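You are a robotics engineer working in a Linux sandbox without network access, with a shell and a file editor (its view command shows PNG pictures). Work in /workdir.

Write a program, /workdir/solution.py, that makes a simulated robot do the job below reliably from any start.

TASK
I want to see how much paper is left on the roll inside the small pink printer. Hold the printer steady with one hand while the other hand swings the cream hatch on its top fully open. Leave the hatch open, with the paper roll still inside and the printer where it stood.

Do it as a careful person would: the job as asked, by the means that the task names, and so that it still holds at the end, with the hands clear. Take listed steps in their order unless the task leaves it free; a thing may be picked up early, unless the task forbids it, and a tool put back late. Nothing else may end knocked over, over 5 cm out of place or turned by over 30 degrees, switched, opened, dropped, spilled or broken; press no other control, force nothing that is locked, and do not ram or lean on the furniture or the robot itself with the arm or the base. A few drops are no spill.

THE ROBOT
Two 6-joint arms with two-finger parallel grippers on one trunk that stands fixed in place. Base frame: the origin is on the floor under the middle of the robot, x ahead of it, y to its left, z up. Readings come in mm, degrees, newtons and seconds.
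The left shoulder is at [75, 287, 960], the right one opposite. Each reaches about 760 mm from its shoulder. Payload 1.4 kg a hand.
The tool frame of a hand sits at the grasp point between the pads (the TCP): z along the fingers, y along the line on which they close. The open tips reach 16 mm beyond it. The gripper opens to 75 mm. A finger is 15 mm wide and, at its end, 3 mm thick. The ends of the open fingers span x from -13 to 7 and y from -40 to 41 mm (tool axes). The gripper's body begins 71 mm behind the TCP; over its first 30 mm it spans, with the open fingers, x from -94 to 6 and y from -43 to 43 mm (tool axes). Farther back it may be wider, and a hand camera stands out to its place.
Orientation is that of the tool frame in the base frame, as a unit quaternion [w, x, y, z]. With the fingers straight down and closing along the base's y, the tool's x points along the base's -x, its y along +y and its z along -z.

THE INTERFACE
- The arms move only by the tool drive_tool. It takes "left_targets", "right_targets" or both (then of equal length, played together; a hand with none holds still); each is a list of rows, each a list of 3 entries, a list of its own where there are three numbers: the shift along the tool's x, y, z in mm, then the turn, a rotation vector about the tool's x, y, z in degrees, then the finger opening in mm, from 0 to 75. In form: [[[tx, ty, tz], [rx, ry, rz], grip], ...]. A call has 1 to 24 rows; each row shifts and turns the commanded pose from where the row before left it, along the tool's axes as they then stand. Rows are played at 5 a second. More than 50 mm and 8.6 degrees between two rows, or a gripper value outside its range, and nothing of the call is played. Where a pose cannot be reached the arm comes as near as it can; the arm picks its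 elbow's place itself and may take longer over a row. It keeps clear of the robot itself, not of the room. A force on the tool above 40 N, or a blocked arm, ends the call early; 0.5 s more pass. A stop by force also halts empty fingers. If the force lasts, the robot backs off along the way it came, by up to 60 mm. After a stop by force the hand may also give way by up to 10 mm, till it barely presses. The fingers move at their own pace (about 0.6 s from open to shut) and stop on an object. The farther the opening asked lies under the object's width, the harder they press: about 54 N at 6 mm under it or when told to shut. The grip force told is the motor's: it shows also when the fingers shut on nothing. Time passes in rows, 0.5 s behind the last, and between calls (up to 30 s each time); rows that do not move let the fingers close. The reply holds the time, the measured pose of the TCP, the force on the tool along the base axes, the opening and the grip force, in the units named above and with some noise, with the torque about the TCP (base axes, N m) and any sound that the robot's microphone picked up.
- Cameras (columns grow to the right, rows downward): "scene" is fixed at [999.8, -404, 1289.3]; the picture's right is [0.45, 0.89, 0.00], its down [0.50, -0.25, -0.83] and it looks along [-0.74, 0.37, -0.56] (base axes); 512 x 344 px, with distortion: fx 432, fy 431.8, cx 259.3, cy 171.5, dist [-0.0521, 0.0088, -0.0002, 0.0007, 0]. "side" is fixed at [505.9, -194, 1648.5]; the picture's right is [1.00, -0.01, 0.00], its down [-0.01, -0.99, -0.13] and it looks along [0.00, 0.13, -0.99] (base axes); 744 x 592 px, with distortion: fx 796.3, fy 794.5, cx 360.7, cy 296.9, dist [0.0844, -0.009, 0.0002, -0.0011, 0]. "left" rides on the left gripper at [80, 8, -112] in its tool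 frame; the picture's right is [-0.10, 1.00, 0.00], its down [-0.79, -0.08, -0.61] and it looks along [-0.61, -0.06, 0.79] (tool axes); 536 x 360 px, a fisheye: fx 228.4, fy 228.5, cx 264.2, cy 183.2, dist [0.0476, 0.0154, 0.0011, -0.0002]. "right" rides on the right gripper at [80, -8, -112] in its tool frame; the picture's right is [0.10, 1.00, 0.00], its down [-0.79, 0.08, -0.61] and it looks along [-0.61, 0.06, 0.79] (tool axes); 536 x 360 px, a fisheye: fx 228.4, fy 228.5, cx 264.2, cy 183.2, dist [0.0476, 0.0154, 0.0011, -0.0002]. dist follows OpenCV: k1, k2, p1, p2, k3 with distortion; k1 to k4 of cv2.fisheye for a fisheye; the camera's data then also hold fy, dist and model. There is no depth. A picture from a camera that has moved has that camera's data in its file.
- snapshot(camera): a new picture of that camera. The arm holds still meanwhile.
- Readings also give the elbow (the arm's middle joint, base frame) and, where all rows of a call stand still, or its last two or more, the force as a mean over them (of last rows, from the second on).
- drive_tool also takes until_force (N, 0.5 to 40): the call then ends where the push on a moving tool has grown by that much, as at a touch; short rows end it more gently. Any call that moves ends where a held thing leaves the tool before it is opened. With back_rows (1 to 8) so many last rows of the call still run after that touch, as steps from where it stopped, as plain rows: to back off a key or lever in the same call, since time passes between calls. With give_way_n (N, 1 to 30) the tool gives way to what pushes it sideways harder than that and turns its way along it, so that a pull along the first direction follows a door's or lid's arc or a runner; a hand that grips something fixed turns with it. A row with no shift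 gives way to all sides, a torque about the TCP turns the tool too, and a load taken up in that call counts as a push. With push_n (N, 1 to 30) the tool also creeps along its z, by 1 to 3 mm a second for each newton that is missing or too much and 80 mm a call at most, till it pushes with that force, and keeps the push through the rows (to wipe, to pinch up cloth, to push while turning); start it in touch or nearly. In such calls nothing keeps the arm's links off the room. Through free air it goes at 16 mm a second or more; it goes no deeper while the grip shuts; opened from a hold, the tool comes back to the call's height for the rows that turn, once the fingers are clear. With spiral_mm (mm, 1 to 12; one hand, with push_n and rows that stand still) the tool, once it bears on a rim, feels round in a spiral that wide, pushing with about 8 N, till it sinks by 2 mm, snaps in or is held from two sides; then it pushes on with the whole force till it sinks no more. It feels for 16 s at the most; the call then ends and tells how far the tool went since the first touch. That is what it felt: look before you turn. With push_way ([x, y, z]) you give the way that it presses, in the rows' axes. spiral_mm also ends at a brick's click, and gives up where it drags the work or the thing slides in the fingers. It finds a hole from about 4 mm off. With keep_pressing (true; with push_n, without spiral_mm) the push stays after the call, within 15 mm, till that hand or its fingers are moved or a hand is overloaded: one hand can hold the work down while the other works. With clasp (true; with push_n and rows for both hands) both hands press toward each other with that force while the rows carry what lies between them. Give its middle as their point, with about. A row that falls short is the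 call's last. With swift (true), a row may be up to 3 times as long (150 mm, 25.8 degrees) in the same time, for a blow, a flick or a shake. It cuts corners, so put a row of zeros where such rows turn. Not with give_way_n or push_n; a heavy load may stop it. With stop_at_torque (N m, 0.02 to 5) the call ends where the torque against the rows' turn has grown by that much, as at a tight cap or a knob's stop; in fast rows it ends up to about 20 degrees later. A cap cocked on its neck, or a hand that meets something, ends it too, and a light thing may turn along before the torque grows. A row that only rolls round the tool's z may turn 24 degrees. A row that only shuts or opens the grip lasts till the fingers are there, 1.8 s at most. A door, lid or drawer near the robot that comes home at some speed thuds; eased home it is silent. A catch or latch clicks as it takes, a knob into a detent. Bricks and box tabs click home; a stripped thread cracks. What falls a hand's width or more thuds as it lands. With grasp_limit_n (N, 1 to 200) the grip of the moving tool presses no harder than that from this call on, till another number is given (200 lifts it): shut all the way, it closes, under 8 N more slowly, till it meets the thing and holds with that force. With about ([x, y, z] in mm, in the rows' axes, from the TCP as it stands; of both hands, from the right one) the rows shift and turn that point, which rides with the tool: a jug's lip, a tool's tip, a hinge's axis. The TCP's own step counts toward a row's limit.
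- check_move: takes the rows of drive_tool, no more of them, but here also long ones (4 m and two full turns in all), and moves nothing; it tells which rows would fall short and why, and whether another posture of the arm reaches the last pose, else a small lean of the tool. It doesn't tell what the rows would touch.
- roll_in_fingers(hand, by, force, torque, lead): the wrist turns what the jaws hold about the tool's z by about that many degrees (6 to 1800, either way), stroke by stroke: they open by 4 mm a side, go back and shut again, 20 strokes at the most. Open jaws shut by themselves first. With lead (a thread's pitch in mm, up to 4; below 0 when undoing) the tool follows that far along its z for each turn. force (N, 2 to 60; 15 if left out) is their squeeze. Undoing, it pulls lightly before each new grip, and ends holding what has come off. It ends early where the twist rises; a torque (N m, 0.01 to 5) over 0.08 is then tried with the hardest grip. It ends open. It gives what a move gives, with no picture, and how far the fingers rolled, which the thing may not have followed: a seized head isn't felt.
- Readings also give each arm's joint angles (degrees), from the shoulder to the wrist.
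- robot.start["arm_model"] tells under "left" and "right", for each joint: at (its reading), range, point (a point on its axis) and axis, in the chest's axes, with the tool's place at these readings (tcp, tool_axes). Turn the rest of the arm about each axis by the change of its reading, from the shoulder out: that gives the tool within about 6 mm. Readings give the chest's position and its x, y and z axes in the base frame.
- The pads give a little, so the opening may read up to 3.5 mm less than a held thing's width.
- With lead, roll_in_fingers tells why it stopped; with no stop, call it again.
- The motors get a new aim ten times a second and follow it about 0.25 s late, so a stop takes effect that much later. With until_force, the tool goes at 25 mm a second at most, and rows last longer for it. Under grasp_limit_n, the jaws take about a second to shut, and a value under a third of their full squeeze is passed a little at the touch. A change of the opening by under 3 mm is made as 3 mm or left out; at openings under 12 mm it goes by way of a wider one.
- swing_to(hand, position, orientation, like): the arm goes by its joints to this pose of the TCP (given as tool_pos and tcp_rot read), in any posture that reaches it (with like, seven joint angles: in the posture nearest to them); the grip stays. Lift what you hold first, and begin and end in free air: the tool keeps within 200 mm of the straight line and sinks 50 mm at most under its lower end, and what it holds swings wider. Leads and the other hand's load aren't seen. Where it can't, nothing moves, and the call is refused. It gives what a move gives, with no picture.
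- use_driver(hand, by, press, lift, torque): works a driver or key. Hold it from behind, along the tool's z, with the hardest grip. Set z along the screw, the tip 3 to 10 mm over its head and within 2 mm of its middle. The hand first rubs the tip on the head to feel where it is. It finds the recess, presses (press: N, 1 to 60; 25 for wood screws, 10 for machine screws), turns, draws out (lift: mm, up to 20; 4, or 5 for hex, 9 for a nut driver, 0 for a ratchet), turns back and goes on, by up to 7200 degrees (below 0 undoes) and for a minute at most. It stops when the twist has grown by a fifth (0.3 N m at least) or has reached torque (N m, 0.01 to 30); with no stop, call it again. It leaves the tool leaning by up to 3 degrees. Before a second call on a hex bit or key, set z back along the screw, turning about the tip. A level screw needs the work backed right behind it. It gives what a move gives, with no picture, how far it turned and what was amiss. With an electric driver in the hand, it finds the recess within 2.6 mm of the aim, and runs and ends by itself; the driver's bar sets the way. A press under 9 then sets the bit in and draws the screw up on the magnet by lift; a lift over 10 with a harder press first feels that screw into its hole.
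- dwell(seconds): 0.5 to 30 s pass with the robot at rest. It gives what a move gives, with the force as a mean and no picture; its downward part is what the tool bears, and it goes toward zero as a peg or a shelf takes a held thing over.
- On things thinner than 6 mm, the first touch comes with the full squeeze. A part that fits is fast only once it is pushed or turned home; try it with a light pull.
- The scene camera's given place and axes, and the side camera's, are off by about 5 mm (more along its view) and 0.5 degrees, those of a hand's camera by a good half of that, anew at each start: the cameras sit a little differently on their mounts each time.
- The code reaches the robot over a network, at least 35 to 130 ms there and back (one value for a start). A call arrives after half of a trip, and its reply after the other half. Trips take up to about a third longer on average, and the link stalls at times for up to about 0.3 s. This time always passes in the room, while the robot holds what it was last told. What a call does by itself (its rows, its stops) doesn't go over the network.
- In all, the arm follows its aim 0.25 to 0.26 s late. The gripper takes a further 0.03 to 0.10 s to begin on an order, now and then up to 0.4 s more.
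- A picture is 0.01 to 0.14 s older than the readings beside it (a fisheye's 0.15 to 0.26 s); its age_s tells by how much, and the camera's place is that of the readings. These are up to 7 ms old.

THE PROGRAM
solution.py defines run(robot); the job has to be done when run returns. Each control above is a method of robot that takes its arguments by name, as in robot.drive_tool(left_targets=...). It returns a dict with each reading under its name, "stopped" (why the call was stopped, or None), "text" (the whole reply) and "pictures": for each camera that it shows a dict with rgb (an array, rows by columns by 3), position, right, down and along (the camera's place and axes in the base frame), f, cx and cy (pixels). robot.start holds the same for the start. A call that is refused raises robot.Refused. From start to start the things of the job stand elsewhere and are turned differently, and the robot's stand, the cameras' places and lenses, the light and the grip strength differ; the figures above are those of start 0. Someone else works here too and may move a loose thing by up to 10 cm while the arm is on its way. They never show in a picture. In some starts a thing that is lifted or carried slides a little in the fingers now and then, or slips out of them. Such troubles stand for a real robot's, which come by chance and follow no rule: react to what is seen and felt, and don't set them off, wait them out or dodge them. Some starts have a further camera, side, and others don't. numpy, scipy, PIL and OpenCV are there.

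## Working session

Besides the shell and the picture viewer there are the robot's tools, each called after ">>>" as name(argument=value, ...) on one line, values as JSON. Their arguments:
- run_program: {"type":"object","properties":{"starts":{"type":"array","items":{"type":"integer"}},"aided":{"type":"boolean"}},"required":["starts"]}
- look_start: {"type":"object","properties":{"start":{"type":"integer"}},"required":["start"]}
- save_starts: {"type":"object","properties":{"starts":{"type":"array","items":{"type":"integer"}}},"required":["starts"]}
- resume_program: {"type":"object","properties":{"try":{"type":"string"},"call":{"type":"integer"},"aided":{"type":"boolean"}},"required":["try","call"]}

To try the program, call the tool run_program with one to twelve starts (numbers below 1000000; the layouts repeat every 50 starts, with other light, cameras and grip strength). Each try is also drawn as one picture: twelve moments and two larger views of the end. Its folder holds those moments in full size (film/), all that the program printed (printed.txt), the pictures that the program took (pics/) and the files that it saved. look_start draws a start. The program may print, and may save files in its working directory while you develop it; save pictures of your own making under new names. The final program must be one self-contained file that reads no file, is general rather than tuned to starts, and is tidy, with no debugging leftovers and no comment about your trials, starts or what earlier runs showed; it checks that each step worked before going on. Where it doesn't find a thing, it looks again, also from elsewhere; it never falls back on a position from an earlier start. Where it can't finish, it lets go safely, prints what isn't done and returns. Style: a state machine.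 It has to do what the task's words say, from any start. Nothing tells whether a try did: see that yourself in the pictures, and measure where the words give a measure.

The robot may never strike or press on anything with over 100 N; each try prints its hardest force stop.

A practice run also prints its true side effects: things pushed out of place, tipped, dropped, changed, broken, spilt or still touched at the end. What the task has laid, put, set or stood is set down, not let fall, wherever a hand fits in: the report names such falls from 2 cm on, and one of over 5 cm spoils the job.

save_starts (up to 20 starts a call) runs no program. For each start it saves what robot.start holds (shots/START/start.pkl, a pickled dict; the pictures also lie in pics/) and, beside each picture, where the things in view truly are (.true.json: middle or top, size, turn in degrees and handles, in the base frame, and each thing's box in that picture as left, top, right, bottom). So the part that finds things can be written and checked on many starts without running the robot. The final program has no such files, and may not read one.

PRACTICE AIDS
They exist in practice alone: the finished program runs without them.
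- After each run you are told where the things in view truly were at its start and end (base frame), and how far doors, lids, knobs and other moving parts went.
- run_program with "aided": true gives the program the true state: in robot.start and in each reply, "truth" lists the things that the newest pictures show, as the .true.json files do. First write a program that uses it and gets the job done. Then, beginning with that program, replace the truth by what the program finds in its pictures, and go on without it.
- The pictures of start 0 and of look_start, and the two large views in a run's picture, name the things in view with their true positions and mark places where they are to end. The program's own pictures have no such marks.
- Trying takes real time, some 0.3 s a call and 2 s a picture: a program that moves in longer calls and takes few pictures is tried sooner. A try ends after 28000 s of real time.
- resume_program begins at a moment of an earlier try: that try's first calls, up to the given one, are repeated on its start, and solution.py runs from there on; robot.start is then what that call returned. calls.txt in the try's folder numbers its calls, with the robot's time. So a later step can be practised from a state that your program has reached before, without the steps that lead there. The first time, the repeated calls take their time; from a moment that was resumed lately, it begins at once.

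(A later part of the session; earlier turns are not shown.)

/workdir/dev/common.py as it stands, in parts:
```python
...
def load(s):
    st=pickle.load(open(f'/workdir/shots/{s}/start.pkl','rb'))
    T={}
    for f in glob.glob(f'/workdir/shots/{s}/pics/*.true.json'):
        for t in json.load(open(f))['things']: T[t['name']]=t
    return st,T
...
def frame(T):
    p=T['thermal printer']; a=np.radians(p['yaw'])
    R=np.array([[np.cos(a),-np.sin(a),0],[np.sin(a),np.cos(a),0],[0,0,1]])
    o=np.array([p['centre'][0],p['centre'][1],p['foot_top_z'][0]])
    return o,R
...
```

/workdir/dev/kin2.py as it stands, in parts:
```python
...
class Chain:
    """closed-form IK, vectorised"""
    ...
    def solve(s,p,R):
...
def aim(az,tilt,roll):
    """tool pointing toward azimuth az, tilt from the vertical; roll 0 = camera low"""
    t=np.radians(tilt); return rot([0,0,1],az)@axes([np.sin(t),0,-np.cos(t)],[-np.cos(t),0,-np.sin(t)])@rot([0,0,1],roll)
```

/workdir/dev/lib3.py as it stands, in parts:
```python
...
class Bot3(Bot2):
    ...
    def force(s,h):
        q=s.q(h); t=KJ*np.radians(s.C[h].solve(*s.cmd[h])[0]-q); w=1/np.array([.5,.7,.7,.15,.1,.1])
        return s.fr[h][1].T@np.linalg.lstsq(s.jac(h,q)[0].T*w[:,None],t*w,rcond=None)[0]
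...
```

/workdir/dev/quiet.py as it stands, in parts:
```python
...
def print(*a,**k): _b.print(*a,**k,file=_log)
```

```bash
cd /workdir/dev; cat > feas.py <<'E'
from common import *
exec(open('lib.py').read()); exec(open('kin2.py').read())
TIP=np.array([0,0,17.5])
from matplotlib.path import Path
E
python3 -c "import matplotlib" 2>&1; cat > feas.py <<'E'
from common import *
exec(open('lib.py').read()); exec(open('kin2.py').read())
TIP=np.array([0,0,17.5])
poly=np.array([[6.7,-20],[6.7,17.5],[-6,17.5],[-43,-20]])
gy,gz=np.meshgrid(np.arange(24.1,30,.2),np.arange(55.05,57,.1))
def area(t,flip,y):
    Q=aim(90,t,flip); P=(np.c_[poly[:,0],0*poly[:,0],poly[:,1]]-TIP)@Q.T; P=P[:,1:]+[y,0]
    S=np.vstack([np.linspace(a,b,300) for a,b in zip(P,np.roll(P,-1,0))])
    z=(np.where(S[:,0]>30,57,52)-S[:,1]).max(); P[:,1]+=z
    s=np.array([(b[0]-a[0])*(gz-a[1])-(b[1]-a[1])*(gy-a[0]) for a,b in zip(P,np.roll(P,-1,0))])
    return ((s>0).all(0)|(s<0).all(0)).mean(),z
if __name__=='__main__':
  ys=np.arange(10,40,.5)
  for flip in (0,180):
    for t in range(-65,70,10):
        A=np.array([area(t,flip,y) for y in ys]); a=A[:,0]
        m=np.array([a[max(0,i-4):i+5].min() for i in range(len(a))]); i=m.argmax(); w=ys[a>0.3]
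        print(flip,t,'best y',ys[i],'z %.1f'%A[i,1],'area %.2f worst %.2f'%(a[i],m[i]),'window',w[[0,-1]] if len(w) else None)
  st,_=load(0); C={h:Chain(st,h) for h in ('left','right')}
  ts=np.arange(-65,66,5)
  for s in range(35):
    o,P=frame(load(s)[1]); out=[]
    for h in C:
        for flip in (0,180):
            rr=[]
            for th in (0,50,105):
                a=np.radians(th+3); x=np.array([0,86-59*np.cos(a),53+59*np.sin(a)])
                R=np.array([P@aim(90,t,flip) for t in ts]); q,sl,_=C[h].solve(o+P@x-R@TIP,R)
                ok=(sl>6)&(np.minimum(q-C[h].rng[:,0],C[h].rng[:,1]-q).min(1)>5)&((ts>=-20) if flip==0 else (ts<=15)|(th>0))
                rr.append('%d..%d'%(ts[ok][0],ts[ok][-1]) if ok.any() else '-')
            if rr[0]!='-': out.append(h[0]+str(flip)+':'+' '.join(rr))
    print(s,o[:2],round(np.degrees(np.arctan2(P[1,0],P[0,0]))),' | '.join(out))
E
python3 feas.py
```

```text
Traceback (most recent call last):
  File "<string>", line 1, in <module>
    import matplotlib
ModuleNotFoundError: No module named 'matplotlib'
0 -65 best y 10.0 z 80.1 area 0.00 worst 0.00 window None
0 -55 best y 10.0 z 70.7 area 0.00 worst 0.00 window None
0 -45 best y 10.0 z 61.1 area 0.00 worst 0.00 window None
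0 -35 best y 10.0 z 57.6 area 0.29 worst 0.28 window None
0 -25 best y 16.5 z 56.5 area 0.56 worst 0.56 window [10. 21.]
0 -15 best y 18.0 z 54.9 area 0.72 worst 0.72 window [13.5 22. ]
0 -5 best y 20.0 z 54.1 area 0.81 worst 0.71 window [15.5 23. ]
0 5 best y 21.0 z 52.8 area 0.86 worst 0.56 window [17.5 23.5]
0 15 best y 22.5 z 53.7 area 0.77 worst 0.40 window [20. 31.]
0 25 best y 27.5 z 55.8 area 0.64 worst 0.64 window [23.5 32.5]
0 35 best y 29.5 z 56.6 area 0.77 worst 0.62 window [26.  32.5]
0 45 best y 30.0 z 57.0 area 0.83 worst 0.55 window [27.  32.5]
0 55 best y 30.0 z 57.5 area 0.83 worst 0.49 window [27.  32.5]
0 65 best y 29.5 z 58.1 area 0.76 worst 0.42 window [27. 32.]
180 -65 best y 18.5 z 59.0 area 0.66 worst 0.64 window [14.5 23.5]
180 -55 best y 20.0 z 58.2 area 0.77 worst 0.59 window [16.5 23.5]
180 -45 best y 20.5 z 56.9 area 0.83 worst 0.53 window [17.5 23. ]
180 -35 best y 20.5 z 55.8 area 0.80 worst 0.47 window [18. 23.]
180 -25 best y 21.0 z 54.8 area 0.82 worst 0.46 window [18. 23.]
180 -15 best y 21.0 z 53.7 area 0.76 worst 0.42 window [18.5 23. ]
180 -5 best y 21.0 z 52.6 area 0.67 worst 0.34 window [19. 23.]
180 5 best y 21.0 z 52.5 area 0.57 worst 0.23 window [19.5 23. ]
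180 15 best y 22.5 z 53.6 area 0.78 worst 0.41 window [20. 31.]
180 25 best y 27.0 z 55.6 area 0.65 worst 0.65 window [23.  32.5]
180 35 best y 29.5 z 56.6 area 0.77 worst 0.72 window [25.5 33. ]
180 45 best y 30.5 z 57.5 area 0.83 worst 0.72 window [26.5 33.5]
180 55 best y 10.0 z 65.7 area 0.00 worst 0.00 window None
180 65 best y 10.0 z 75.1 area 0.00 worst 0.00 window None
0 [576. -91.] -111 l0:50..65 55..65 - | r0:30..65 35..65 50..65
1 [568. -89.] -169 l0:55..65 60..65 -
2 [517. -67.] -135 l0:35..65 40..65 55..65 | r0:15..65 25..65 35..65 | r180:-5..15 5..65 15..65
3 [609.  58.] 105 l180:-65..-30 -65..-30 -65..-20 | r180:-65..-40 -65..-35 -65..-25
4 [586. -92.] 9 l180:-65..-50 -65..-50 -65..-40
5 [599.  35.] 125 l180:-65..-50 -65..-55 -65..-60 | r180:-65..-30 -65..-30 -65..-20
6 [506. -47.] 166 l0:45..65 50..65 60..65 | r180:-65..-5 -65..-5 -65..5
7 [492.  -3.] 143 r180:-65..-5 -65..-5 -65..5
8 [461.   0.] 157 l0:5..65 20..65 30..65 | l180:-15..15 0..65 10..65 | r180:-65..0 -65..0 -65..10
9 [550. 109.] -21 r0:50..65 55..65 -
10 [460.  44.] -138 l0:10..65 15..65 30..65
11 [500. -41.] -32 r0:15..65 25..65 35..65
12 [531.  58.] 118 l0:-20..-20 -20..-10 -20..5 | l180:-65..-10 -65..-10 -65..0 | r180:-65..-20 -65..-20 -65..-10
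13 [ 593. -103.] 140 r180:-65..-20 -65..-15 -65..-5
14 [482.  20.] -18 l0:-20..20 -20..10 -20..20 | l180:-65..5 -60..0 -40..10 | r0:20..65 30..65 40..65
15 [591.  69.] -53 l0:45..65 55..65 60..65 | r0:45..65 55..65 -
16 [590. 126.] 99 l180:-65..-15 -65..-15 -65..-5 | r180:-65..-50 -65..-45 -65..-35
17 [552.  94.] -154 l0:20..65 30..65 40..65
18 [612.  81.] -112 l0:35..65 40..65 55..65
19 [ 461. -117.] -69 l0:55..65 60..65 65..65 | r0:0..65 10..65 20..65
20 [546.  36.] 70 l180:-65..-15 -65..-10 -65..0 | r180:-65..-35 -65..-35 -65..-30
21 [536. -39.] -124 l0:30..65 40..65 50..65 | r0:30..65 40..65 45..65 | r180:10..15 25..50 -
22 [490.   9.] 29 l180:-65..-5 -65..-5 -65..5
23 [472.  60.] 164 l0:-10..65 5..65 15..65 | l180:-20..15 -10..65 0..65 | r180:-65..-15 -65..-10 -65..0
24 [484.  30.] -81 l0:15..65 20..65 35..65 | r0:25..65 30..65 40..65
25 [513.   4.] -151 l0:25..65 30..65 45..65
26 [541. -76.] -101 l0:40..65 50..65 60..65 | r0:20..65 30..65 40..65
27 [ 462. -181.] -17 l180:-65..-55 -65..-60 -65..-55 | r0:-15..65 -5..65 5..65
28 [500.  14.] 63 l180:-65..-10 -65..-5 -65..5 | r0:-20..0 -20..0 -20..5 | r180:-65..-15 -65..-20 -65..-10
29 [471. -26.] 77 l180:-65..-10 -65..-5 -65..5 | r180:-65..0 -65..0 -65..10
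30 [ 619. -140.] 158 r180:-65..-30 -65..-30 -65..-20
31 [465.   5.] -167 l0:15..65 20..65 35..65 | r0:-20..15 -20..10 -20..20 | r180:-65..0 -65..0 -65..5
32 [434.   1.] -148 l0:10..65 15..65 30..65 | r0:-20..40 -20..35 -15..50 | r180:-55..15 -40..30 -20..50
33 [592. -92.] 39 l180:-65..-40 -65..-35 -65..-25
34 [504.  20.] 28 l180:-65..-10 -65..-5 -65..5
```

View /workdir/dev/m_scene.png

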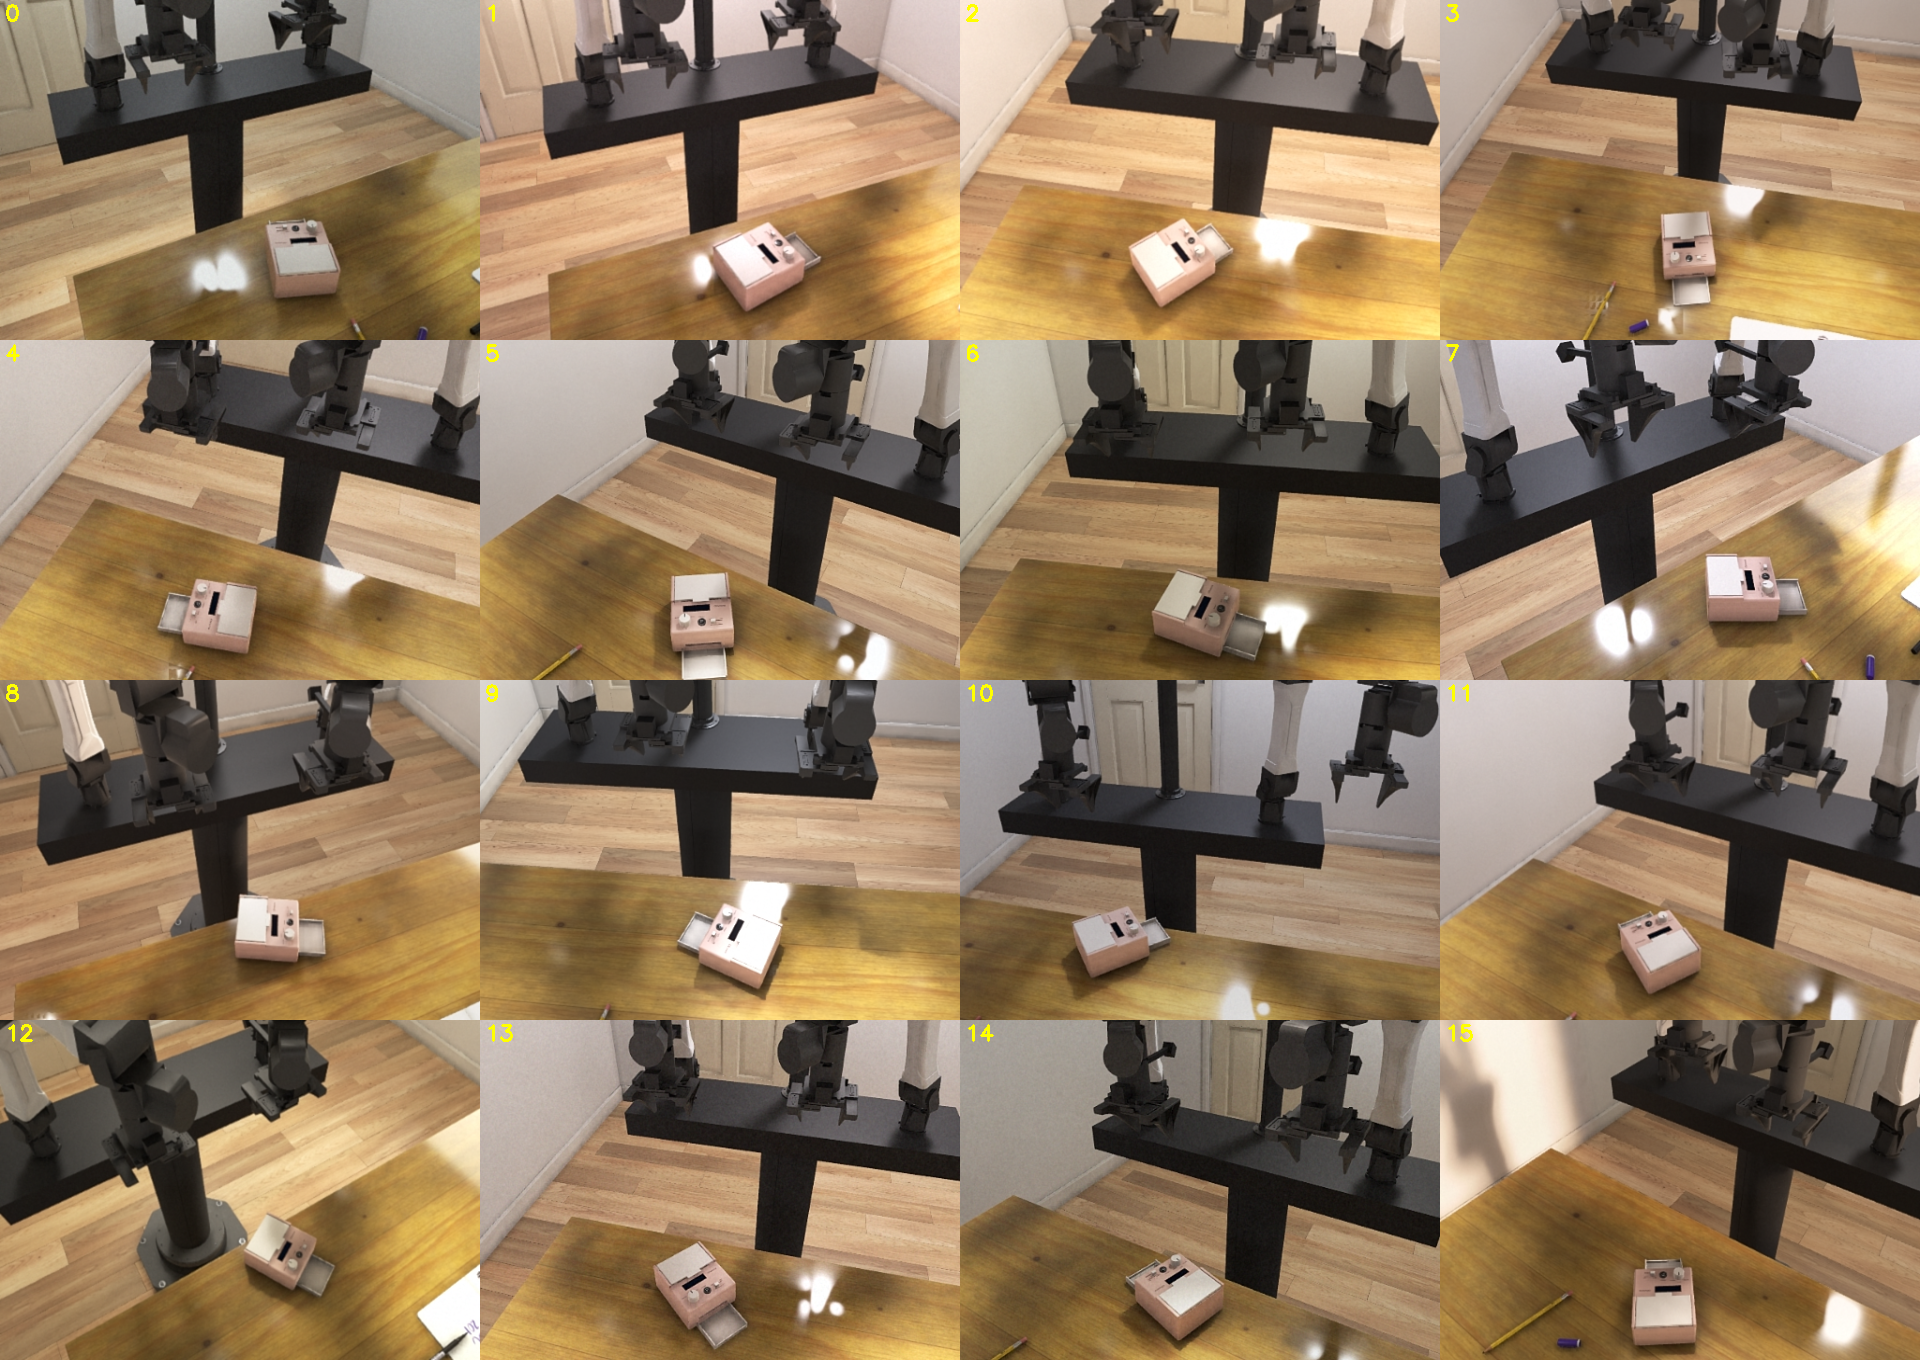

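```bash
mkdir -p /workdir/src; cd /workdir/src; cat > a_head.py <<'E'
"""Open the hatch of the small pink printer.

One hand pins the printer to the table with its shut fingertips. The other pinches the hatch's
tab, pulls the catch open and carries the hatch round to its stop. Units: mm, degrees, newtons.

Printer frame: origin on the table under the printer, y from the paper tray to the hinge, z up.
Hand frame: the tool's axes, with the origin at the very end of the fingers.
"""
from collections import namedtuple
from itertools import product

import cv2
import numpy as np
from scipy.spatial.distance import cdist
from scipy.spatial.transform import Rotation

X, Y, Z = np.eye(3)
TABLE_Z = 750.0

# The printer.
DECK_Z = 52.0
TOP_MIDDLE = np.array([0.0, 27.0, DECK_Z])
HINGE = np.array([0.0, 86.0, 53.0])
TAB = np.array([0.0, 26.5, 56.0])
TAB_WIDTH = 28.0
HATCH_STOP = 105.0

# The hands and arms.
TIP = np.array([0.0, 0.0, 17.5])                # the fingers' end, from the TCP
TOE = np.array([6.7, 0.0, 0.0])                 # that end's corner on the camera's side
LENS = np.array([80.0, 0.0, -129.5])
STIFFNESS = np.array([80.0, 80.0, 80.0, 10.0, 10.0, 10.0])      # N m per radian
PINCH_OPENING = 40.0
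HARDEST_PULL = 30.0
HARDEST_HOLD = 32.0


# ---------------------------------------------------------------------------- geometry

def unit(v):
    return v / np.maximum(np.linalg.norm(v, axis=-1, keepdims=True), 1e-9)


def dot(a, b):
    return (a * b).sum(-1)


def turn(axis, degrees=1.0):
    """Rotation matrices about an axis; a rotation vector in degrees needs no second argument."""
    return Rotation.from_rotvec(np.multiply.outer(np.radians(degrees), axis)).as_matrix()


def rotvec(R):
    return np.degrees(Rotation.from_matrix(R).as_rotvec())


def aim(heading, tilt, roll=0.0):
    """Hand axes, tilted from straight down toward a heading. At roll 0 the camera is below."""
    return turn(Z, heading) @ turn(Y, 180.0 - tilt) @ turn(Z, roll)


class Frame:
    """A pose, or a stack of poses: axes R and origin p."""

    def __init__(self, R, p):
        self.R, self.p = np.asarray(R, float), np.asarray(p, float)

    @classmethod
    def placing(cls, R, own, at):
        """The pose with axes R whose own point lies at the given place."""
        return cls(R, at - dot(R, np.asarray(own)[..., None, :]))

    def __matmul__(self, other):
        return Frame(self.R @ other.R, self.p + dot(self.R, other.p[..., None, :]))

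    def __getitem__(self, index):
        return Frame(self.R[index], self.p[index])

    def inverse(self):
        return Frame(self.R.T, -self.p @ self.R)

    def shifted(self, by):
        return Frame(self.R, self.p + by)

    def out(self, points):
        """Own points in the outer frame."""
        origin = self.p[..., None, :] if np.ndim(points) > 1 else self.p
        return points @ np.swapaxes(self.R, -1, -2) + origin

    def into(self, points):
        return (points - self.p) @ self.R


def hatch_at(angle):
    """Carries points of the shut hatch to where they are at this opening angle."""
    return Frame.placing(turn(-X, angle), HINGE, HINGE)


def hinge_angle(points):
    """How far round the hinge points of the printer frame lie."""
    return np.degrees(np.arctan2(points[..., 2] - HINGE[2], HINGE[1] - points[..., 1]))


E
cat > c_arm.py <<'E'
# ---------------------------------------------------------------------------- arms

def finger_points(opening):
    """Points on the skin of both fingers, in the hand frame."""
    return np.array([[x, side * (opening / 2 + 2.6 + 0.3 * max(0, back - 3)), -back]
                     for back in (0, 5, 11, 18, 26, 36, 48, 62)
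                     for x in np.linspace(TOE[0], -6 - back, 3 + back // 8)
                     for side in (-1, 1)])


def hand_balls(opening):
    """Balls (x, y, z, radius) that cover a hand and its camera, in the hand frame."""
    finger = [(0, 6, 6), (-1, 16, 7), (-12, 16, 7), (-2, 30, 9), (-15, 30, 9), (-27, 30, 9),
              (-4, 46, 11), (-22, 46, 11), (-41, 46, 11), (-7, 65, 15), (-32, 65, 15), (-58, 65, 15)]
    balls = [[x, side * (opening / 2 + max(1, 0.2 * back - 2)), -back, radius]
             for x, back, radius in finger for side in (-1, 1)]
    balls += [[x, y, -90, 20] for x in (-10, -44, -78) for y in (-30, 0, 30)]
    balls += [[-44, 0, z, 34] for z in (-118, -143, -168, -193)]
    balls += [[x, 0, -132, radius] for x, radius in ((0, 14), (25, 14), (50, 14), (80, 24))]
    return np.array(balls, float)


def gap(balls, others):
    """The least distance between a set of balls (or each of a stack of sets) and other balls."""
    flat, others = balls.reshape(-1, 4), others.reshape(-1, 4)
    nearest = np.concatenate([(cdist(part[:, :3], others[:, :3]) - others[:, 3]).min(1)
                              for part in np.array_split(flat, len(flat) // 4000 + 1)])
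    return (nearest - flat[:, 3]).reshape(balls.shape[:-1]).min(-1)


class Arm:
    """Closed-form kinematics. Joints q: base, shoulder, elbow, wrist pitch, wrist yaw, roll."""

    def __init__(self, start, side):
        model, moving = start["arm_model"][side], [0, 1, 3, 4, 5, 6]
        chest = Frame(np.transpose(start["chest axes"]), start["chest position"])
        points = chest.out(np.array(model["point"])[moving])
        axes = np.array(model["axis"])[moving] @ chest.R.T
        hand = chest @ Frame(np.transpose(model["tool_axes"]), model["tcp"]) @ Frame(np.eye(3), TIP)
        wrist = points[5] + axes[5] * dot(points[4] - points[5], axes[5])
        self.base = np.append(points[0, :2], points[1, 2])
        self.wrist = hand.into(wrist)
        self.links = np.linalg.norm(np.diff([self.base, *points[1:4], wrist], axis=0), axis=1)
        self.middle = np.zeros(6)
        q = self.joints(hand)
        sense = np.sign(dot(self.skeleton(q)[2], axes))
        ranges = np.array(model["range"])[moving]
        self.middle = q + sense * (ranges.mean(1) - np.array(model["at"])[moving])
        self.travel = np.ptp(ranges, axis=1) / 2

    def joints(self, hand):
        """Joint angles for hand poses; the elbow comes out straight where they are too far."""
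        offset, upper, lower, last = self.links
        wrist, fingers = hand.out(self.wrist), hand.R[..., 2]
        ahead = unit((wrist - self.base) * [1, 1, 0])
        across = np.cross(Z, ahead)
        link = unit(fingers - across * dot(fingers, across)[..., None])
        pivot = np.cross(link, across)
        span = wrist - last * link - self.base - offset * ahead
        length = np.clip(np.linalg.norm(span, axis=-1), 30, upper + lower - 1e-6)
        shoulder = np.arctan2(dot(span, ahead), span[..., 2]) - np.arccos(
            (upper ** 2 + length ** 2 - lower ** 2) / (2 * upper * length))
        elbow = np.arccos((length ** 2 - upper ** 2 - lower ** 2) / (2 * upper * lower))
        q = np.stack([np.arctan2(ahead[..., 1], ahead[..., 0]), shoulder, elbow,
                      np.arctan2(dot(link, ahead), link[..., 2]) - shoulder - elbow,
                      np.arctan2(dot(fingers, across), dot(fingers, link)),
                      np.arctan2(-dot(pivot, hand.R[..., 1]), dot(pivot, hand.R[..., 0]))], -1)
        return self.middle + (np.degrees(q) - self.middle + 180) % 360 - 180

    def skeleton(self, q):
        """The hand's pose, and a point on each joint's axis, and those axes."""
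        a = np.radians(np.moveaxis(q, -1, 0))[..., None]
        ahead = np.cos(a[0]) * X + np.sin(a[0]) * Y
        across = np.cross(Z, ahead)
        points = [self.base + 0 * ahead, self.base + self.links[0] * ahead]
        for length, pitch in zip(self.links[1:], np.cumsum(a[1:4], axis=0)):
            link = np.sin(pitch) * ahead + np.cos(pitch) * Z
            points.append(points[-1] + length * link)
        pivot = np.cross(link, across)
        z = np.cos(a[4]) * link + np.sin(a[4]) * across
        x = np.cos(a[5]) * pivot + np.sin(a[5]) * np.cross(z, pivot)
        hand = Frame.placing(np.stack([x, np.cross(z, x), z], -1), self.wrist, points[-1])
        return (hand, np.stack(points + points[-1:], -2),
                np.stack([Z + 0 * ahead, across, across, across, pivot, z], -2))

    def hand(self, q):
        return self.skeleton(q)[0]

    def levers(self, q):
        """Joint torques (N m) per newton at the fingertips, for each base axis."""
        hand, points, axes = self.skeleton(q)
        return np.cross(axes, hand.p[..., None, :] - points) / 1000

    def give(self, q, force):
        """How far beyond q the soft joints must be told to go to exert this force."""
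        return np.degrees(self.levers(q) @ force / STIFFNESS)

    def margin(self, q):
        """Degrees left to the nearest joint limit, or to a straight elbow."""
        return np.minimum((self.travel - abs(q - self.middle)).min(-1), q[..., 2] - 6)

    def slack(self, q):
        """How many millimetres farther the arm could stretch."""
        return self.links[1:3].sum() * (1 - np.cos(np.radians(q[..., 2]) / 2))

    def balls(self, q, opening):
        """Balls that cover the hand and the forearm, in the base frame."""
        hand, points, axes = self.skeleton(q)
        elbow, bend, wrist = (points[..., i, :] for i in (2, 3, 4))
        across, pivot = axes[..., 1, :], axes[..., 4, :]
        arm = [wrist + 40 * pivot, wrist + 70 * pivot, (wrist + bend) / 2 + 15 * pivot,
               bend + 15 * across, bend - 15 * across, *np.linspace(bend, elbow, 6)[1:]]
        own = hand_balls(opening)
        centres = np.concatenate([hand.out(own[:, :3]), np.stack(arm, -2)], -2)
        radii = np.r_[own[:, 3], 36, 38, 40, [42] * 7]
        return np.concatenate([centres, radii[:, None] + 0 * centres[..., :1]], -1)


E
cat > d_plan.py <<'E'
# ---------------------------------------------------------------------------- planning

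Swing = namedtuple("Swing", "heading tilts end score swept")
Plan = namedtuple("Plan", "opener holder swing hold score info")

BODY = [(-52, 52, -32, 86, 0, 52), (-52, 52, 29, 86, 0, 57), (-36, 36, -86, -32, 0, 12)]
CONTROLS = [(-37, -19, -22, -4, 52, 63), (-7, 7, -22, -8, 52, 55), (14, 34, -21, -12, 52, 58)]
HOLD_SPOTS = [(0, 1), (11, 1), (21, 2), (29, 4), (36, 2), (36, 12), (42, 8), (-34, 5), (-40, 11)]
ARC = np.linspace(0, HATCH_STOP, 8)


def distance_to(boxes, points):
    boxes = np.reshape(boxes, (-1, 3, 2))
    beyond = abs(points[..., None, :] - boxes.mean(2)) - np.ptp(boxes, axis=2) / 2
    return np.linalg.norm(np.maximum(beyond, 0), axis=-1).min(-1)


def distance_to_sweep(points):
    """Distance of points from the room that the hatch and its tab swing through."""
    local = points - HINGE
    radius, aside = np.hypot(local[..., 1], local[..., 2]), abs(local[..., 0])
    return np.minimum(*(np.hypot(np.maximum(radius - r, 0), np.maximum(aside - half, 0))
                        for r, half in ((56, 46), (62, 14))))


def room_around(printer, balls):
    """Clearance of everything behind the fingers from the printer and from things on the table."""
    bulky = balls[..., balls.reshape(-1, *balls.shape[-2:])[0, :, 3] > 12, :]
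    centres = printer.into(bulky[..., :3])
    return (np.minimum(distance_to(BODY + CONTROLS, centres), centres[..., 2] - 15) - bulky[..., 3]).min(-1)


def hover(hand):
    """The pose from which a hand looks at its goal and comes down on it."""
    return hand.shifted(55 * Z - 25 * hand.R[..., 2])


def pinch_pose(heading, tilts, angle):
    """The opening hand with the tab between its toes, in the printer frame, at a hatch angle."""
    ramp = tilts[0] if heading > 0 else 90 - tilts[0]
    toe = [0, 27.9 - 2.85 / np.tan(np.radians(ramp)), DECK_Z]
    shut = Frame.placing(aim(heading, tilts[0]), TOE, toe)
    R = aim(heading, np.interp(angle, [0, HATCH_STOP], tilts))
    return Frame.placing(R, shut.into(TAB), hatch_at(angle).out(TAB))


def swings(arm, printer):
    """The ways in which an arm can take the tab and carry it round, the best for each tilt."""
    best = {}
    for heading, tilt, more in product((90, -90), (15, 22, 29, 36, 43, 50, 56, 62), (-15, 0, 8, 16, 26)):
        if heading > 0 and tilt < 25:
            continue
        tilts = (tilt, tilt + more)
        poses = printer @ pinch_pose(heading, tilts, ARC)
        q, above = arm.joints(poses), arm.joints(hover(poses))
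        balls = arm.balls(q, PINCH_OPENING)
        margins = np.minimum(arm.margin(q), arm.margin(above))
        count = np.cumprod((margins > 3) & (room_around(printer, balls) > 4)).sum()
        pulling = q[0] + np.outer([0.5, 1], arm.give(q[0], HARDEST_PULL * Z))
        if count < 5 or arm.margin(pulling[1]) < 1:
            continue
        score = (0.4 * min(arm.slack(q[0]), 28) + 0.2 * min(arm.slack(q[:count]).min(), 22)
                 + 0.6 * min(margins[:count].min(), 12) - 0.2 * (HATCH_STOP - ARC[count - 1])
                 - 4 * (count < len(ARC)) - 0.008 * (tilt - 38) ** 2 - 0.04 * abs(more))
        swept = np.concatenate([balls[0:count:2], balls[count - 1:count],
                                arm.balls(np.vstack([above[[0, count - 1]], pulling]), PINCH_OPENING)])
        if (heading, tilt) not in best or score > best[heading, tilt].score:
            best[heading, tilt] = Swing(heading, tilts, ARC[count - 1], score, swept)
    return list(best.values())


def holds(arm, printer):
    """Poses in which an arm's shut fingers can press on the bare deck, with their scores."""
    grid = np.array(list(product(range(0, 360, 12), range(18, 71, 10), range(-120, 121, 30))), float)
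    R, skin = aim(*grid.T), finger_points(0)
    heights = R[:, 2] @ skin[:6].T
    touching = heights < heights.min(1, keepdims=True) + 0.5
    contact = touching @ skin[:6] / touching.sum(1, keepdims=True)
    spots = np.repeat([(x, y, DECK_Z) for x, y in HOLD_SPOTS], len(R), axis=0)
    each = np.tile(np.arange(len(R)), len(HOLD_SPOTS))
    poses = Frame.placing(R[each], contact[each], spots)
    q = arm.joints(printer @ poses)
    margin = np.min([arm.margin(j) for j in (q, q + arm.give(q, -HARDEST_HOLD * Z),
                                             arm.joints(printer @ hover(poses)))], axis=0)
    ok = (margin > 4) & (arm.slack(q) > 6)
    poses, spots, q, margin = poses[ok], spots[ok], q[ok], margin[ok]
    if not ok.any():
        return poses, np.zeros(0)
    points = poses.out(skin)
    clear = np.minimum(distance_to(CONTROLS + BODY[1:], points), distance_to_sweep(points)).min(1)
    room = room_around(printer, arm.balls(q, 0))
    score = (-0.3 * np.maximum(abs(spots[:, 0]), 10) + 1.5 * np.minimum(clear, 8)
             + 0.2 * np.minimum(room, 25) + 0.4 * np.minimum(arm.slack(q), 35)
             + 0.6 * np.minimum(margin, 14) + 0.08 * np.minimum(poses.out(LENS)[:, 2], 115))
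    ok = (clear > 3.5) & (room > 5)
    return poses[ok], score[ok]


def make_plan(arms, printers):
    """Shares out the two roles so that both arms reach and keep clear of each other."""
    best = None
    for opener, holder in (("left", "right"), ("right", "left")):
        options = sorted(swings(arms[opener], printers[opener]), key=lambda s: -s.score)
        if not options:
            continue
        arm = arms[holder]
        poses, scores = holds(arm, printers[holder])
        if not len(scores):
            continue
        balls = arm.balls(arm.joints(printers[holder] @ poses), 0)
        for swing in options:
            left = np.flatnonzero(scores + swing.score > (best.score if best else -np.inf))
            apart = np.full(len(left), 30.0)
            for other in swing.swept:
                if len(left):
                    apart = np.minimum(apart, gap(balls[left], other))
                    left, apart = left[apart > 5], apart[apart > 5]
            if len(left):
                total = scores[left] + swing.score - 0.03 * (30 - apart) ** 2
                i = total.argmax()
                if best is None or total[i] > best.score:
                    best = Plan(opener, holder, swing, poses[left[i]], total[i], apart[i])
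    return best


E
cd ../dev; cat > tplan.py <<'E'
from common import load,frame
import time,sys
for f in ('a_head','c_arm','d_plan'): exec(open(f'/workdir/src/{f}.py').read())
np.set_printoptions(suppress=True,precision=0,linewidth=200)
st,_=load(0); arms={h:Arm(st,h) for h in ('left','right')}
for a in arms.values(): print(a.links,a.base,a.wrist,a.middle,a.travel)
for s in range(35):
    o,P=frame(load(s)[1]); pr=Frame(P,o); t=time.time(); p=make_plan(arms,dict(left=pr,right=pr)); t=time.time()-t
    if p is None: print(s,None); continue
    z=p.hold.R[:,2]; a=arms[p.holder]; q=a.joints(pr@p.hold)
    gl=[gap(a.balls(q+a.give(q,-f*Z),0),p.swing.swept) for f in (8,16,32)]
    q0=arms[p.opener].joints(pr@pinch_pose(p.swing.heading,p.swing.tilts,np.array([0,p.swing.end])))
    print(s,o[:2],round(np.degrees(np.arctan2(P[1,0],P[0,0]))),p.opener,p.swing[:3],'sl',arms[p.opener].slack(q0),'| hold',p.hold.p[:2],'az %.0f tilt %.0f xz %.1f'%(np.degrees(np.arctan2(z[1],z[0])),np.degrees(np.arccos(-z[2])),p.hold.R[2,0]),'sl %.0f'%a.slack(q),q,'gap %.0f'%p.info,np.array(gl),'sc %.0f t %.1f'%(p.score,t))
E
python3 tplan.py | sed 's/np.float64//g'
```

```text
[ 20. 264. 252.  74.] [ 60. 300. 960.] [ -44.   -0. -184.] [-13.  15.  75.  14.   0. 180.] [160. 103.  86.  88.  88. 118.]
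[ 20. 264. 252.  74.] [  60. -300.  960.] [ -44.   -0. -184.] [  12.   15.   75.   14.    0. -180.] [160. 103.  86.  88.  88. 118.]
0 [576. -91.] -111 right (90, (36, 52), (105.0)) sl [36. 27.] | hold [-40.  12.] az 48 tilt 68 xz -0.0 sl 62 [-20.  69.  57.  -7. -39. 109.] gap 15 [ 44.  85. 146.] sc 48 t 0.8
1 [568. -89.] -169 left (90, (62, 78), (90.0)) sl [32. 20.] | hold [41.  7.] az -168 tilt 68 xz -0.0 sl 258 [  30.   45.  120.  -53.   -6. -267.] gap 13 [ 85. 123. 176.] sc 36 t 0.4
2 [517. -67.] -135 left (90, (36, 62), (105.0)) sl [30. 46.] | hold [35.  3.] az 168 tilt 58 xz -0.0 sl 260 [  15.   36.  120.  -33.   16. -100.] gap 15 [ 60.  94. 138.] sc 53 t 0.9
3 [609.  58.] 105 right (-90, (43, 43), (105.0)) sl [32. 89.] | hold [41.  8.] az 180 tilt 58 xz -0.0 sl 36 [ -5.  68.  43.  40. -53. 146.] gap 18 [ 54.  74. 118.] sc 54 t 0.6
4 [586. -92.] 9 left (-90, (62, 62), (105.0)) sl [37. 63.] | hold [6. 1.] az 48 tilt 38 xz -0.3 sl 44 [  12.   58.   48.   45.   26. -158.] gap 16 [30. 38. 71.] sc 53 t 0.4
5 [599.  35.] 125 right (-90, (43, 43), (105.0)) sl [ 61. 125.] | hold [41.  8.] az 156 tilt 58 xz -0.0 sl 43 [ -8.  66.  47.  39. -53. 147.] gap 18 [ 57.  78. 125.] sc 54 t 0.6
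6 [506. -47.] 166 right (-90, (43, 43), (105.0)) sl [120. 133.] | hold [35.  3.] az 168 tilt 58 xz -0.0 sl 195 [-51.  43. 103. -22.  21. 256.] gap 17 [ 73.  99. 154.] sc 55 t 1.0
7 [492.  -3.] 143 right (-90, (43, 43), (105.0)) sl [160. 210.] | hold [35.  3.] az 168 tilt 58 xz -0.0 sl 267 [-36.  35. 122. -35. -11. 277.] gap 17 [ 76.  98. 157.] sc 55 t 0.8
8 [461.   0.] 157 right (-90, (43, 43), (105.0)) sl [166. 201.] | hold [35.  3.] az 168 tilt 58 xz -0.0 sl 279 [-48.  34. 125. -37.  11. 263.] gap 17 [ 73.  95. 145.] sc 55 t 1.2
9 [550. 109.] -21 right (90, (62, 70), (105.0)) sl [55.  9.] | hold [-39.  10.] az -12 tilt 68 xz -0.0 sl 287 [-21.  44. 127. -58. -11. 275.] gap 12 [ 83. 121. 173.] sc 41 t 0.4
10 [460.  44.] -138 left (90, (29, 37), (105.0)) sl [107.  56.] | hold [35.  3.] az 168 tilt 58 xz -0.0 sl 266 [ 38.  36. 122. -36.  -6. -86.] gap 16 [ 70.  94. 153.] sc 54 t 0.6
11 [500. -41.] -32 right (90, (36, 44), (105.0)) sl [95. 49.] | hold [-39.  10.] az -12 tilt 68 xz -0.0 sl 255 [-41.  46. 119. -53.  -3. 271.] gap 14 [ 88. 121. 183.] sc 51 t 0.4
12 [531.  58.] 118 right (-90, (43, 43), (105.0)) sl [101. 161.] | hold [41.  8.] az 156 tilt 58 xz -0.0 sl 76 [ -6.  58.  63.  44. -57. 161.] gap 18 [ 51.  71. 107.] sc 54 t 0.7
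13 [ 593. -103.] 140 right (-90, (43, 43), (105.0)) sl [102. 143.] | hold [35.  3.] az 168 tilt 58 xz -0.0 sl 127 [-38.  53.  82. -12. -12. 278.] gap 17 [ 81. 107. 195.] sc 55 t 0.3
14 [482.  20.] -18 right (90, (36, 44), (105.0)) sl [70. 29.] | hold [-39.  10.] az -12 tilt 68 xz -0.0 sl 294 [-44.  43. 129. -60.  13. 265.] gap 14 [ 77. 116. 161.] sc 51 t 0.4
15 [591.  69.] -53 right (90, (50, 76), (90.0)) sl [27. 30.] | hold [-39.  12.] az 24 tilt 68 xz -0.0 sl 204 [-10.  50. 105. -42. -17.  97.] gap 14 [ 73. 121. 175.] sc 41 t 0.5
16 [590. 126.] 99 right (-90, (56, 56), (105.0)) sl [35. 84.] | hold [39.  3.] az -168 tilt 48 xz -0.4 sl 49 [ -1.  59.  50.  48. -44. 179.] gap 18 [33. 46. 70.] sc 52 t 0.5
17 [552.  94.] -154 left (90, (36, 44), (105.0)) sl [60. 23.] | hold [35.  3.] az 168 tilt 68 xz -0.0 sl 175 [ 44.  52.  97. -35. -27. -78.] gap 16 [ 89. 124. 206.] sc 53 t 0.4
18 [612.  81.] -112 left (90, (43, 59), (105.0)) sl [52. 28.] | hold [41.  8.] az 168 tilt 68 xz -0.0 sl 131 [  28.   58.   83.  -27.   25. -281.] gap 17 [ 85. 123. 215.] sc 52 t 0.3
19 [ 461. -117.] -69 right (90, (36, 36), (105.0)) sl [173.  83.] | hold [-39.  12.] az 24 tilt 68 xz -0.0 sl 218 [-36.  48. 109. -46.  -8.  93.] gap 15 [ 83. 121. 185.] sc 52 t 0.9
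20 [546.  36.] 70 right (-90, (50, 50), (105.0)) sl [38. 43.] | hold [35.  1.] az -156 tilt 68 xz -0.0 sl 34 [ -6.  72.  42.  43. -66. 154.] gap 17 [27. 32. 44.] sc 53 t 0.7
21 [536. -39.] -124 left (90, (36, 62), (105.0)) sl [32. 48.] | hold [35.  3.] az 168 tilt 58 xz -0.0 sl 208 [  14.   41.  107.  -22.   25. -107.] gap 15 [ 56.  96. 137.] sc 53 t 0.8
22 [490.   9.] 29 left (-90, (43, 43), (105.0)) sl [154. 195.] | hold [-39.  12.] az 24 tilt 68 xz -0.0 sl 281 [  37.   44.  126.  -57.   15. -276.] gap 16 [ 92. 125. 188.] sc 52 t 0.5
23 [472.  60.] 164 right (-90, (43, 43), (105.0)) sl [117. 152.] | hold [35.  3.] az 168 tilt 58 xz -0.0 sl 302 [-42.  32. 131. -40.  12. 262.] gap 17 [ 71.  93. 139.] sc 55 t 1.1
24 [484.  30.] -81 left (90, (29, 37), (105.0)) sl [67. 28.] | hold [35.  3.] az 168 tilt 58 xz -0.0 sl 83 [  16.   57.   66.   29.   53. -146.] gap 16 [ 42.  69. 104.] sc 54 t 0.9
25 [513.   4.] -151 left (90, (29, 45), (105.0)) sl [38. 24.] | hold [35.  3.] az 168 tilt 58 xz -0.0 sl 249 [ 34.  37. 118. -32. -15. -81.] gap 16 [ 72.  95. 159.] sc 53 t 0.6
26 [541. -76.] -101 right (90, (36, 44), (105.0)) sl [68. 27.] | hold [-39.  12.] az 24 tilt 68 xz -0.0 sl 62 [-18.  67.  57.   4. -53. 122.] gap 15 [ 62.  99. 155.] sc 51 t 0.8
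27 [ 462. -181.] -17 right (90, (36, 36), (105.0)) sl [152. 102.] | hold [-39.  10.] az -12 tilt 68 xz -0.0 sl 139 [-65.  56.  86. -26.  33. 255.] gap 14 [ 74. 116. 182.] sc 51 t 0.8
28 [500.  14.] 63 left (-90, (43, 43), (105.0)) sl [168. 226.] | hold [-39.  10.] az -12 tilt 68 xz -0.0 sl 236 [  20.   46.  114.  -45.   29. -103.] gap 15 [ 68. 108. 162.] sc 51 t 0.8
29 [471. -26.] 77 right (-90, (43, 43), (105.0)) sl [137. 147.] | hold [35.  1.] az -168 tilt 68 xz -0.0 sl 93 [-15.  59.  70.  21. -64. 147.] gap 17 [45. 68. 80.] sc 54 t 1.1
30 [ 619. -140.] 158 right (-90, (43, 43), (105.0)) sl [40. 51.] | hold [35.  3.] az 168 tilt 58 xz -0.0 sl 68 [-46.  63.  59.  -0.  10. 264.] gap 17 [ 83. 109. 199.] sc 55 t 0.3
31 [465.   5.] -167 left (90, (36, 36), (105.0)) sl [92. 25.] | hold [41.  8.] az 156 tilt 58 xz -0.0 sl 149 [  58.   46.   89.   16.  -53. -215.] gap 17 [40. 64. 97.] sc 54 t 1.1
32 [434.   1.] -148 left (90, (29, 37), (105.0)) sl [102.  52.] | hold [35.  3.] az 168 tilt 58 xz -0.0 sl 314 [ 41.  31. 134. -41. -18. -79.] gap 16 [ 67.  91. 143.] sc 54 t 0.6
33 [592. -92.] 39 left (-90, (56, 56), (105.0)) sl [ 76. 140.] | hold [16. -2.] az 24 tilt 48 xz -0.4 sl 43 [  10.   61.   47.   38.   36. -162.] gap 17 [17. 31. 71.] sc 52 t 0.4
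34 [504.  20.] 28 left (-90, (43, 43), (105.0)) sl [144. 181.] | hold [-39.  12.] az 24 tilt 68 xz -0.0 sl 264 [  38.   45.  121.  -54.   13. -275.] gap 16 [ 94. 127. 193.] sc 52 t 0.5
```

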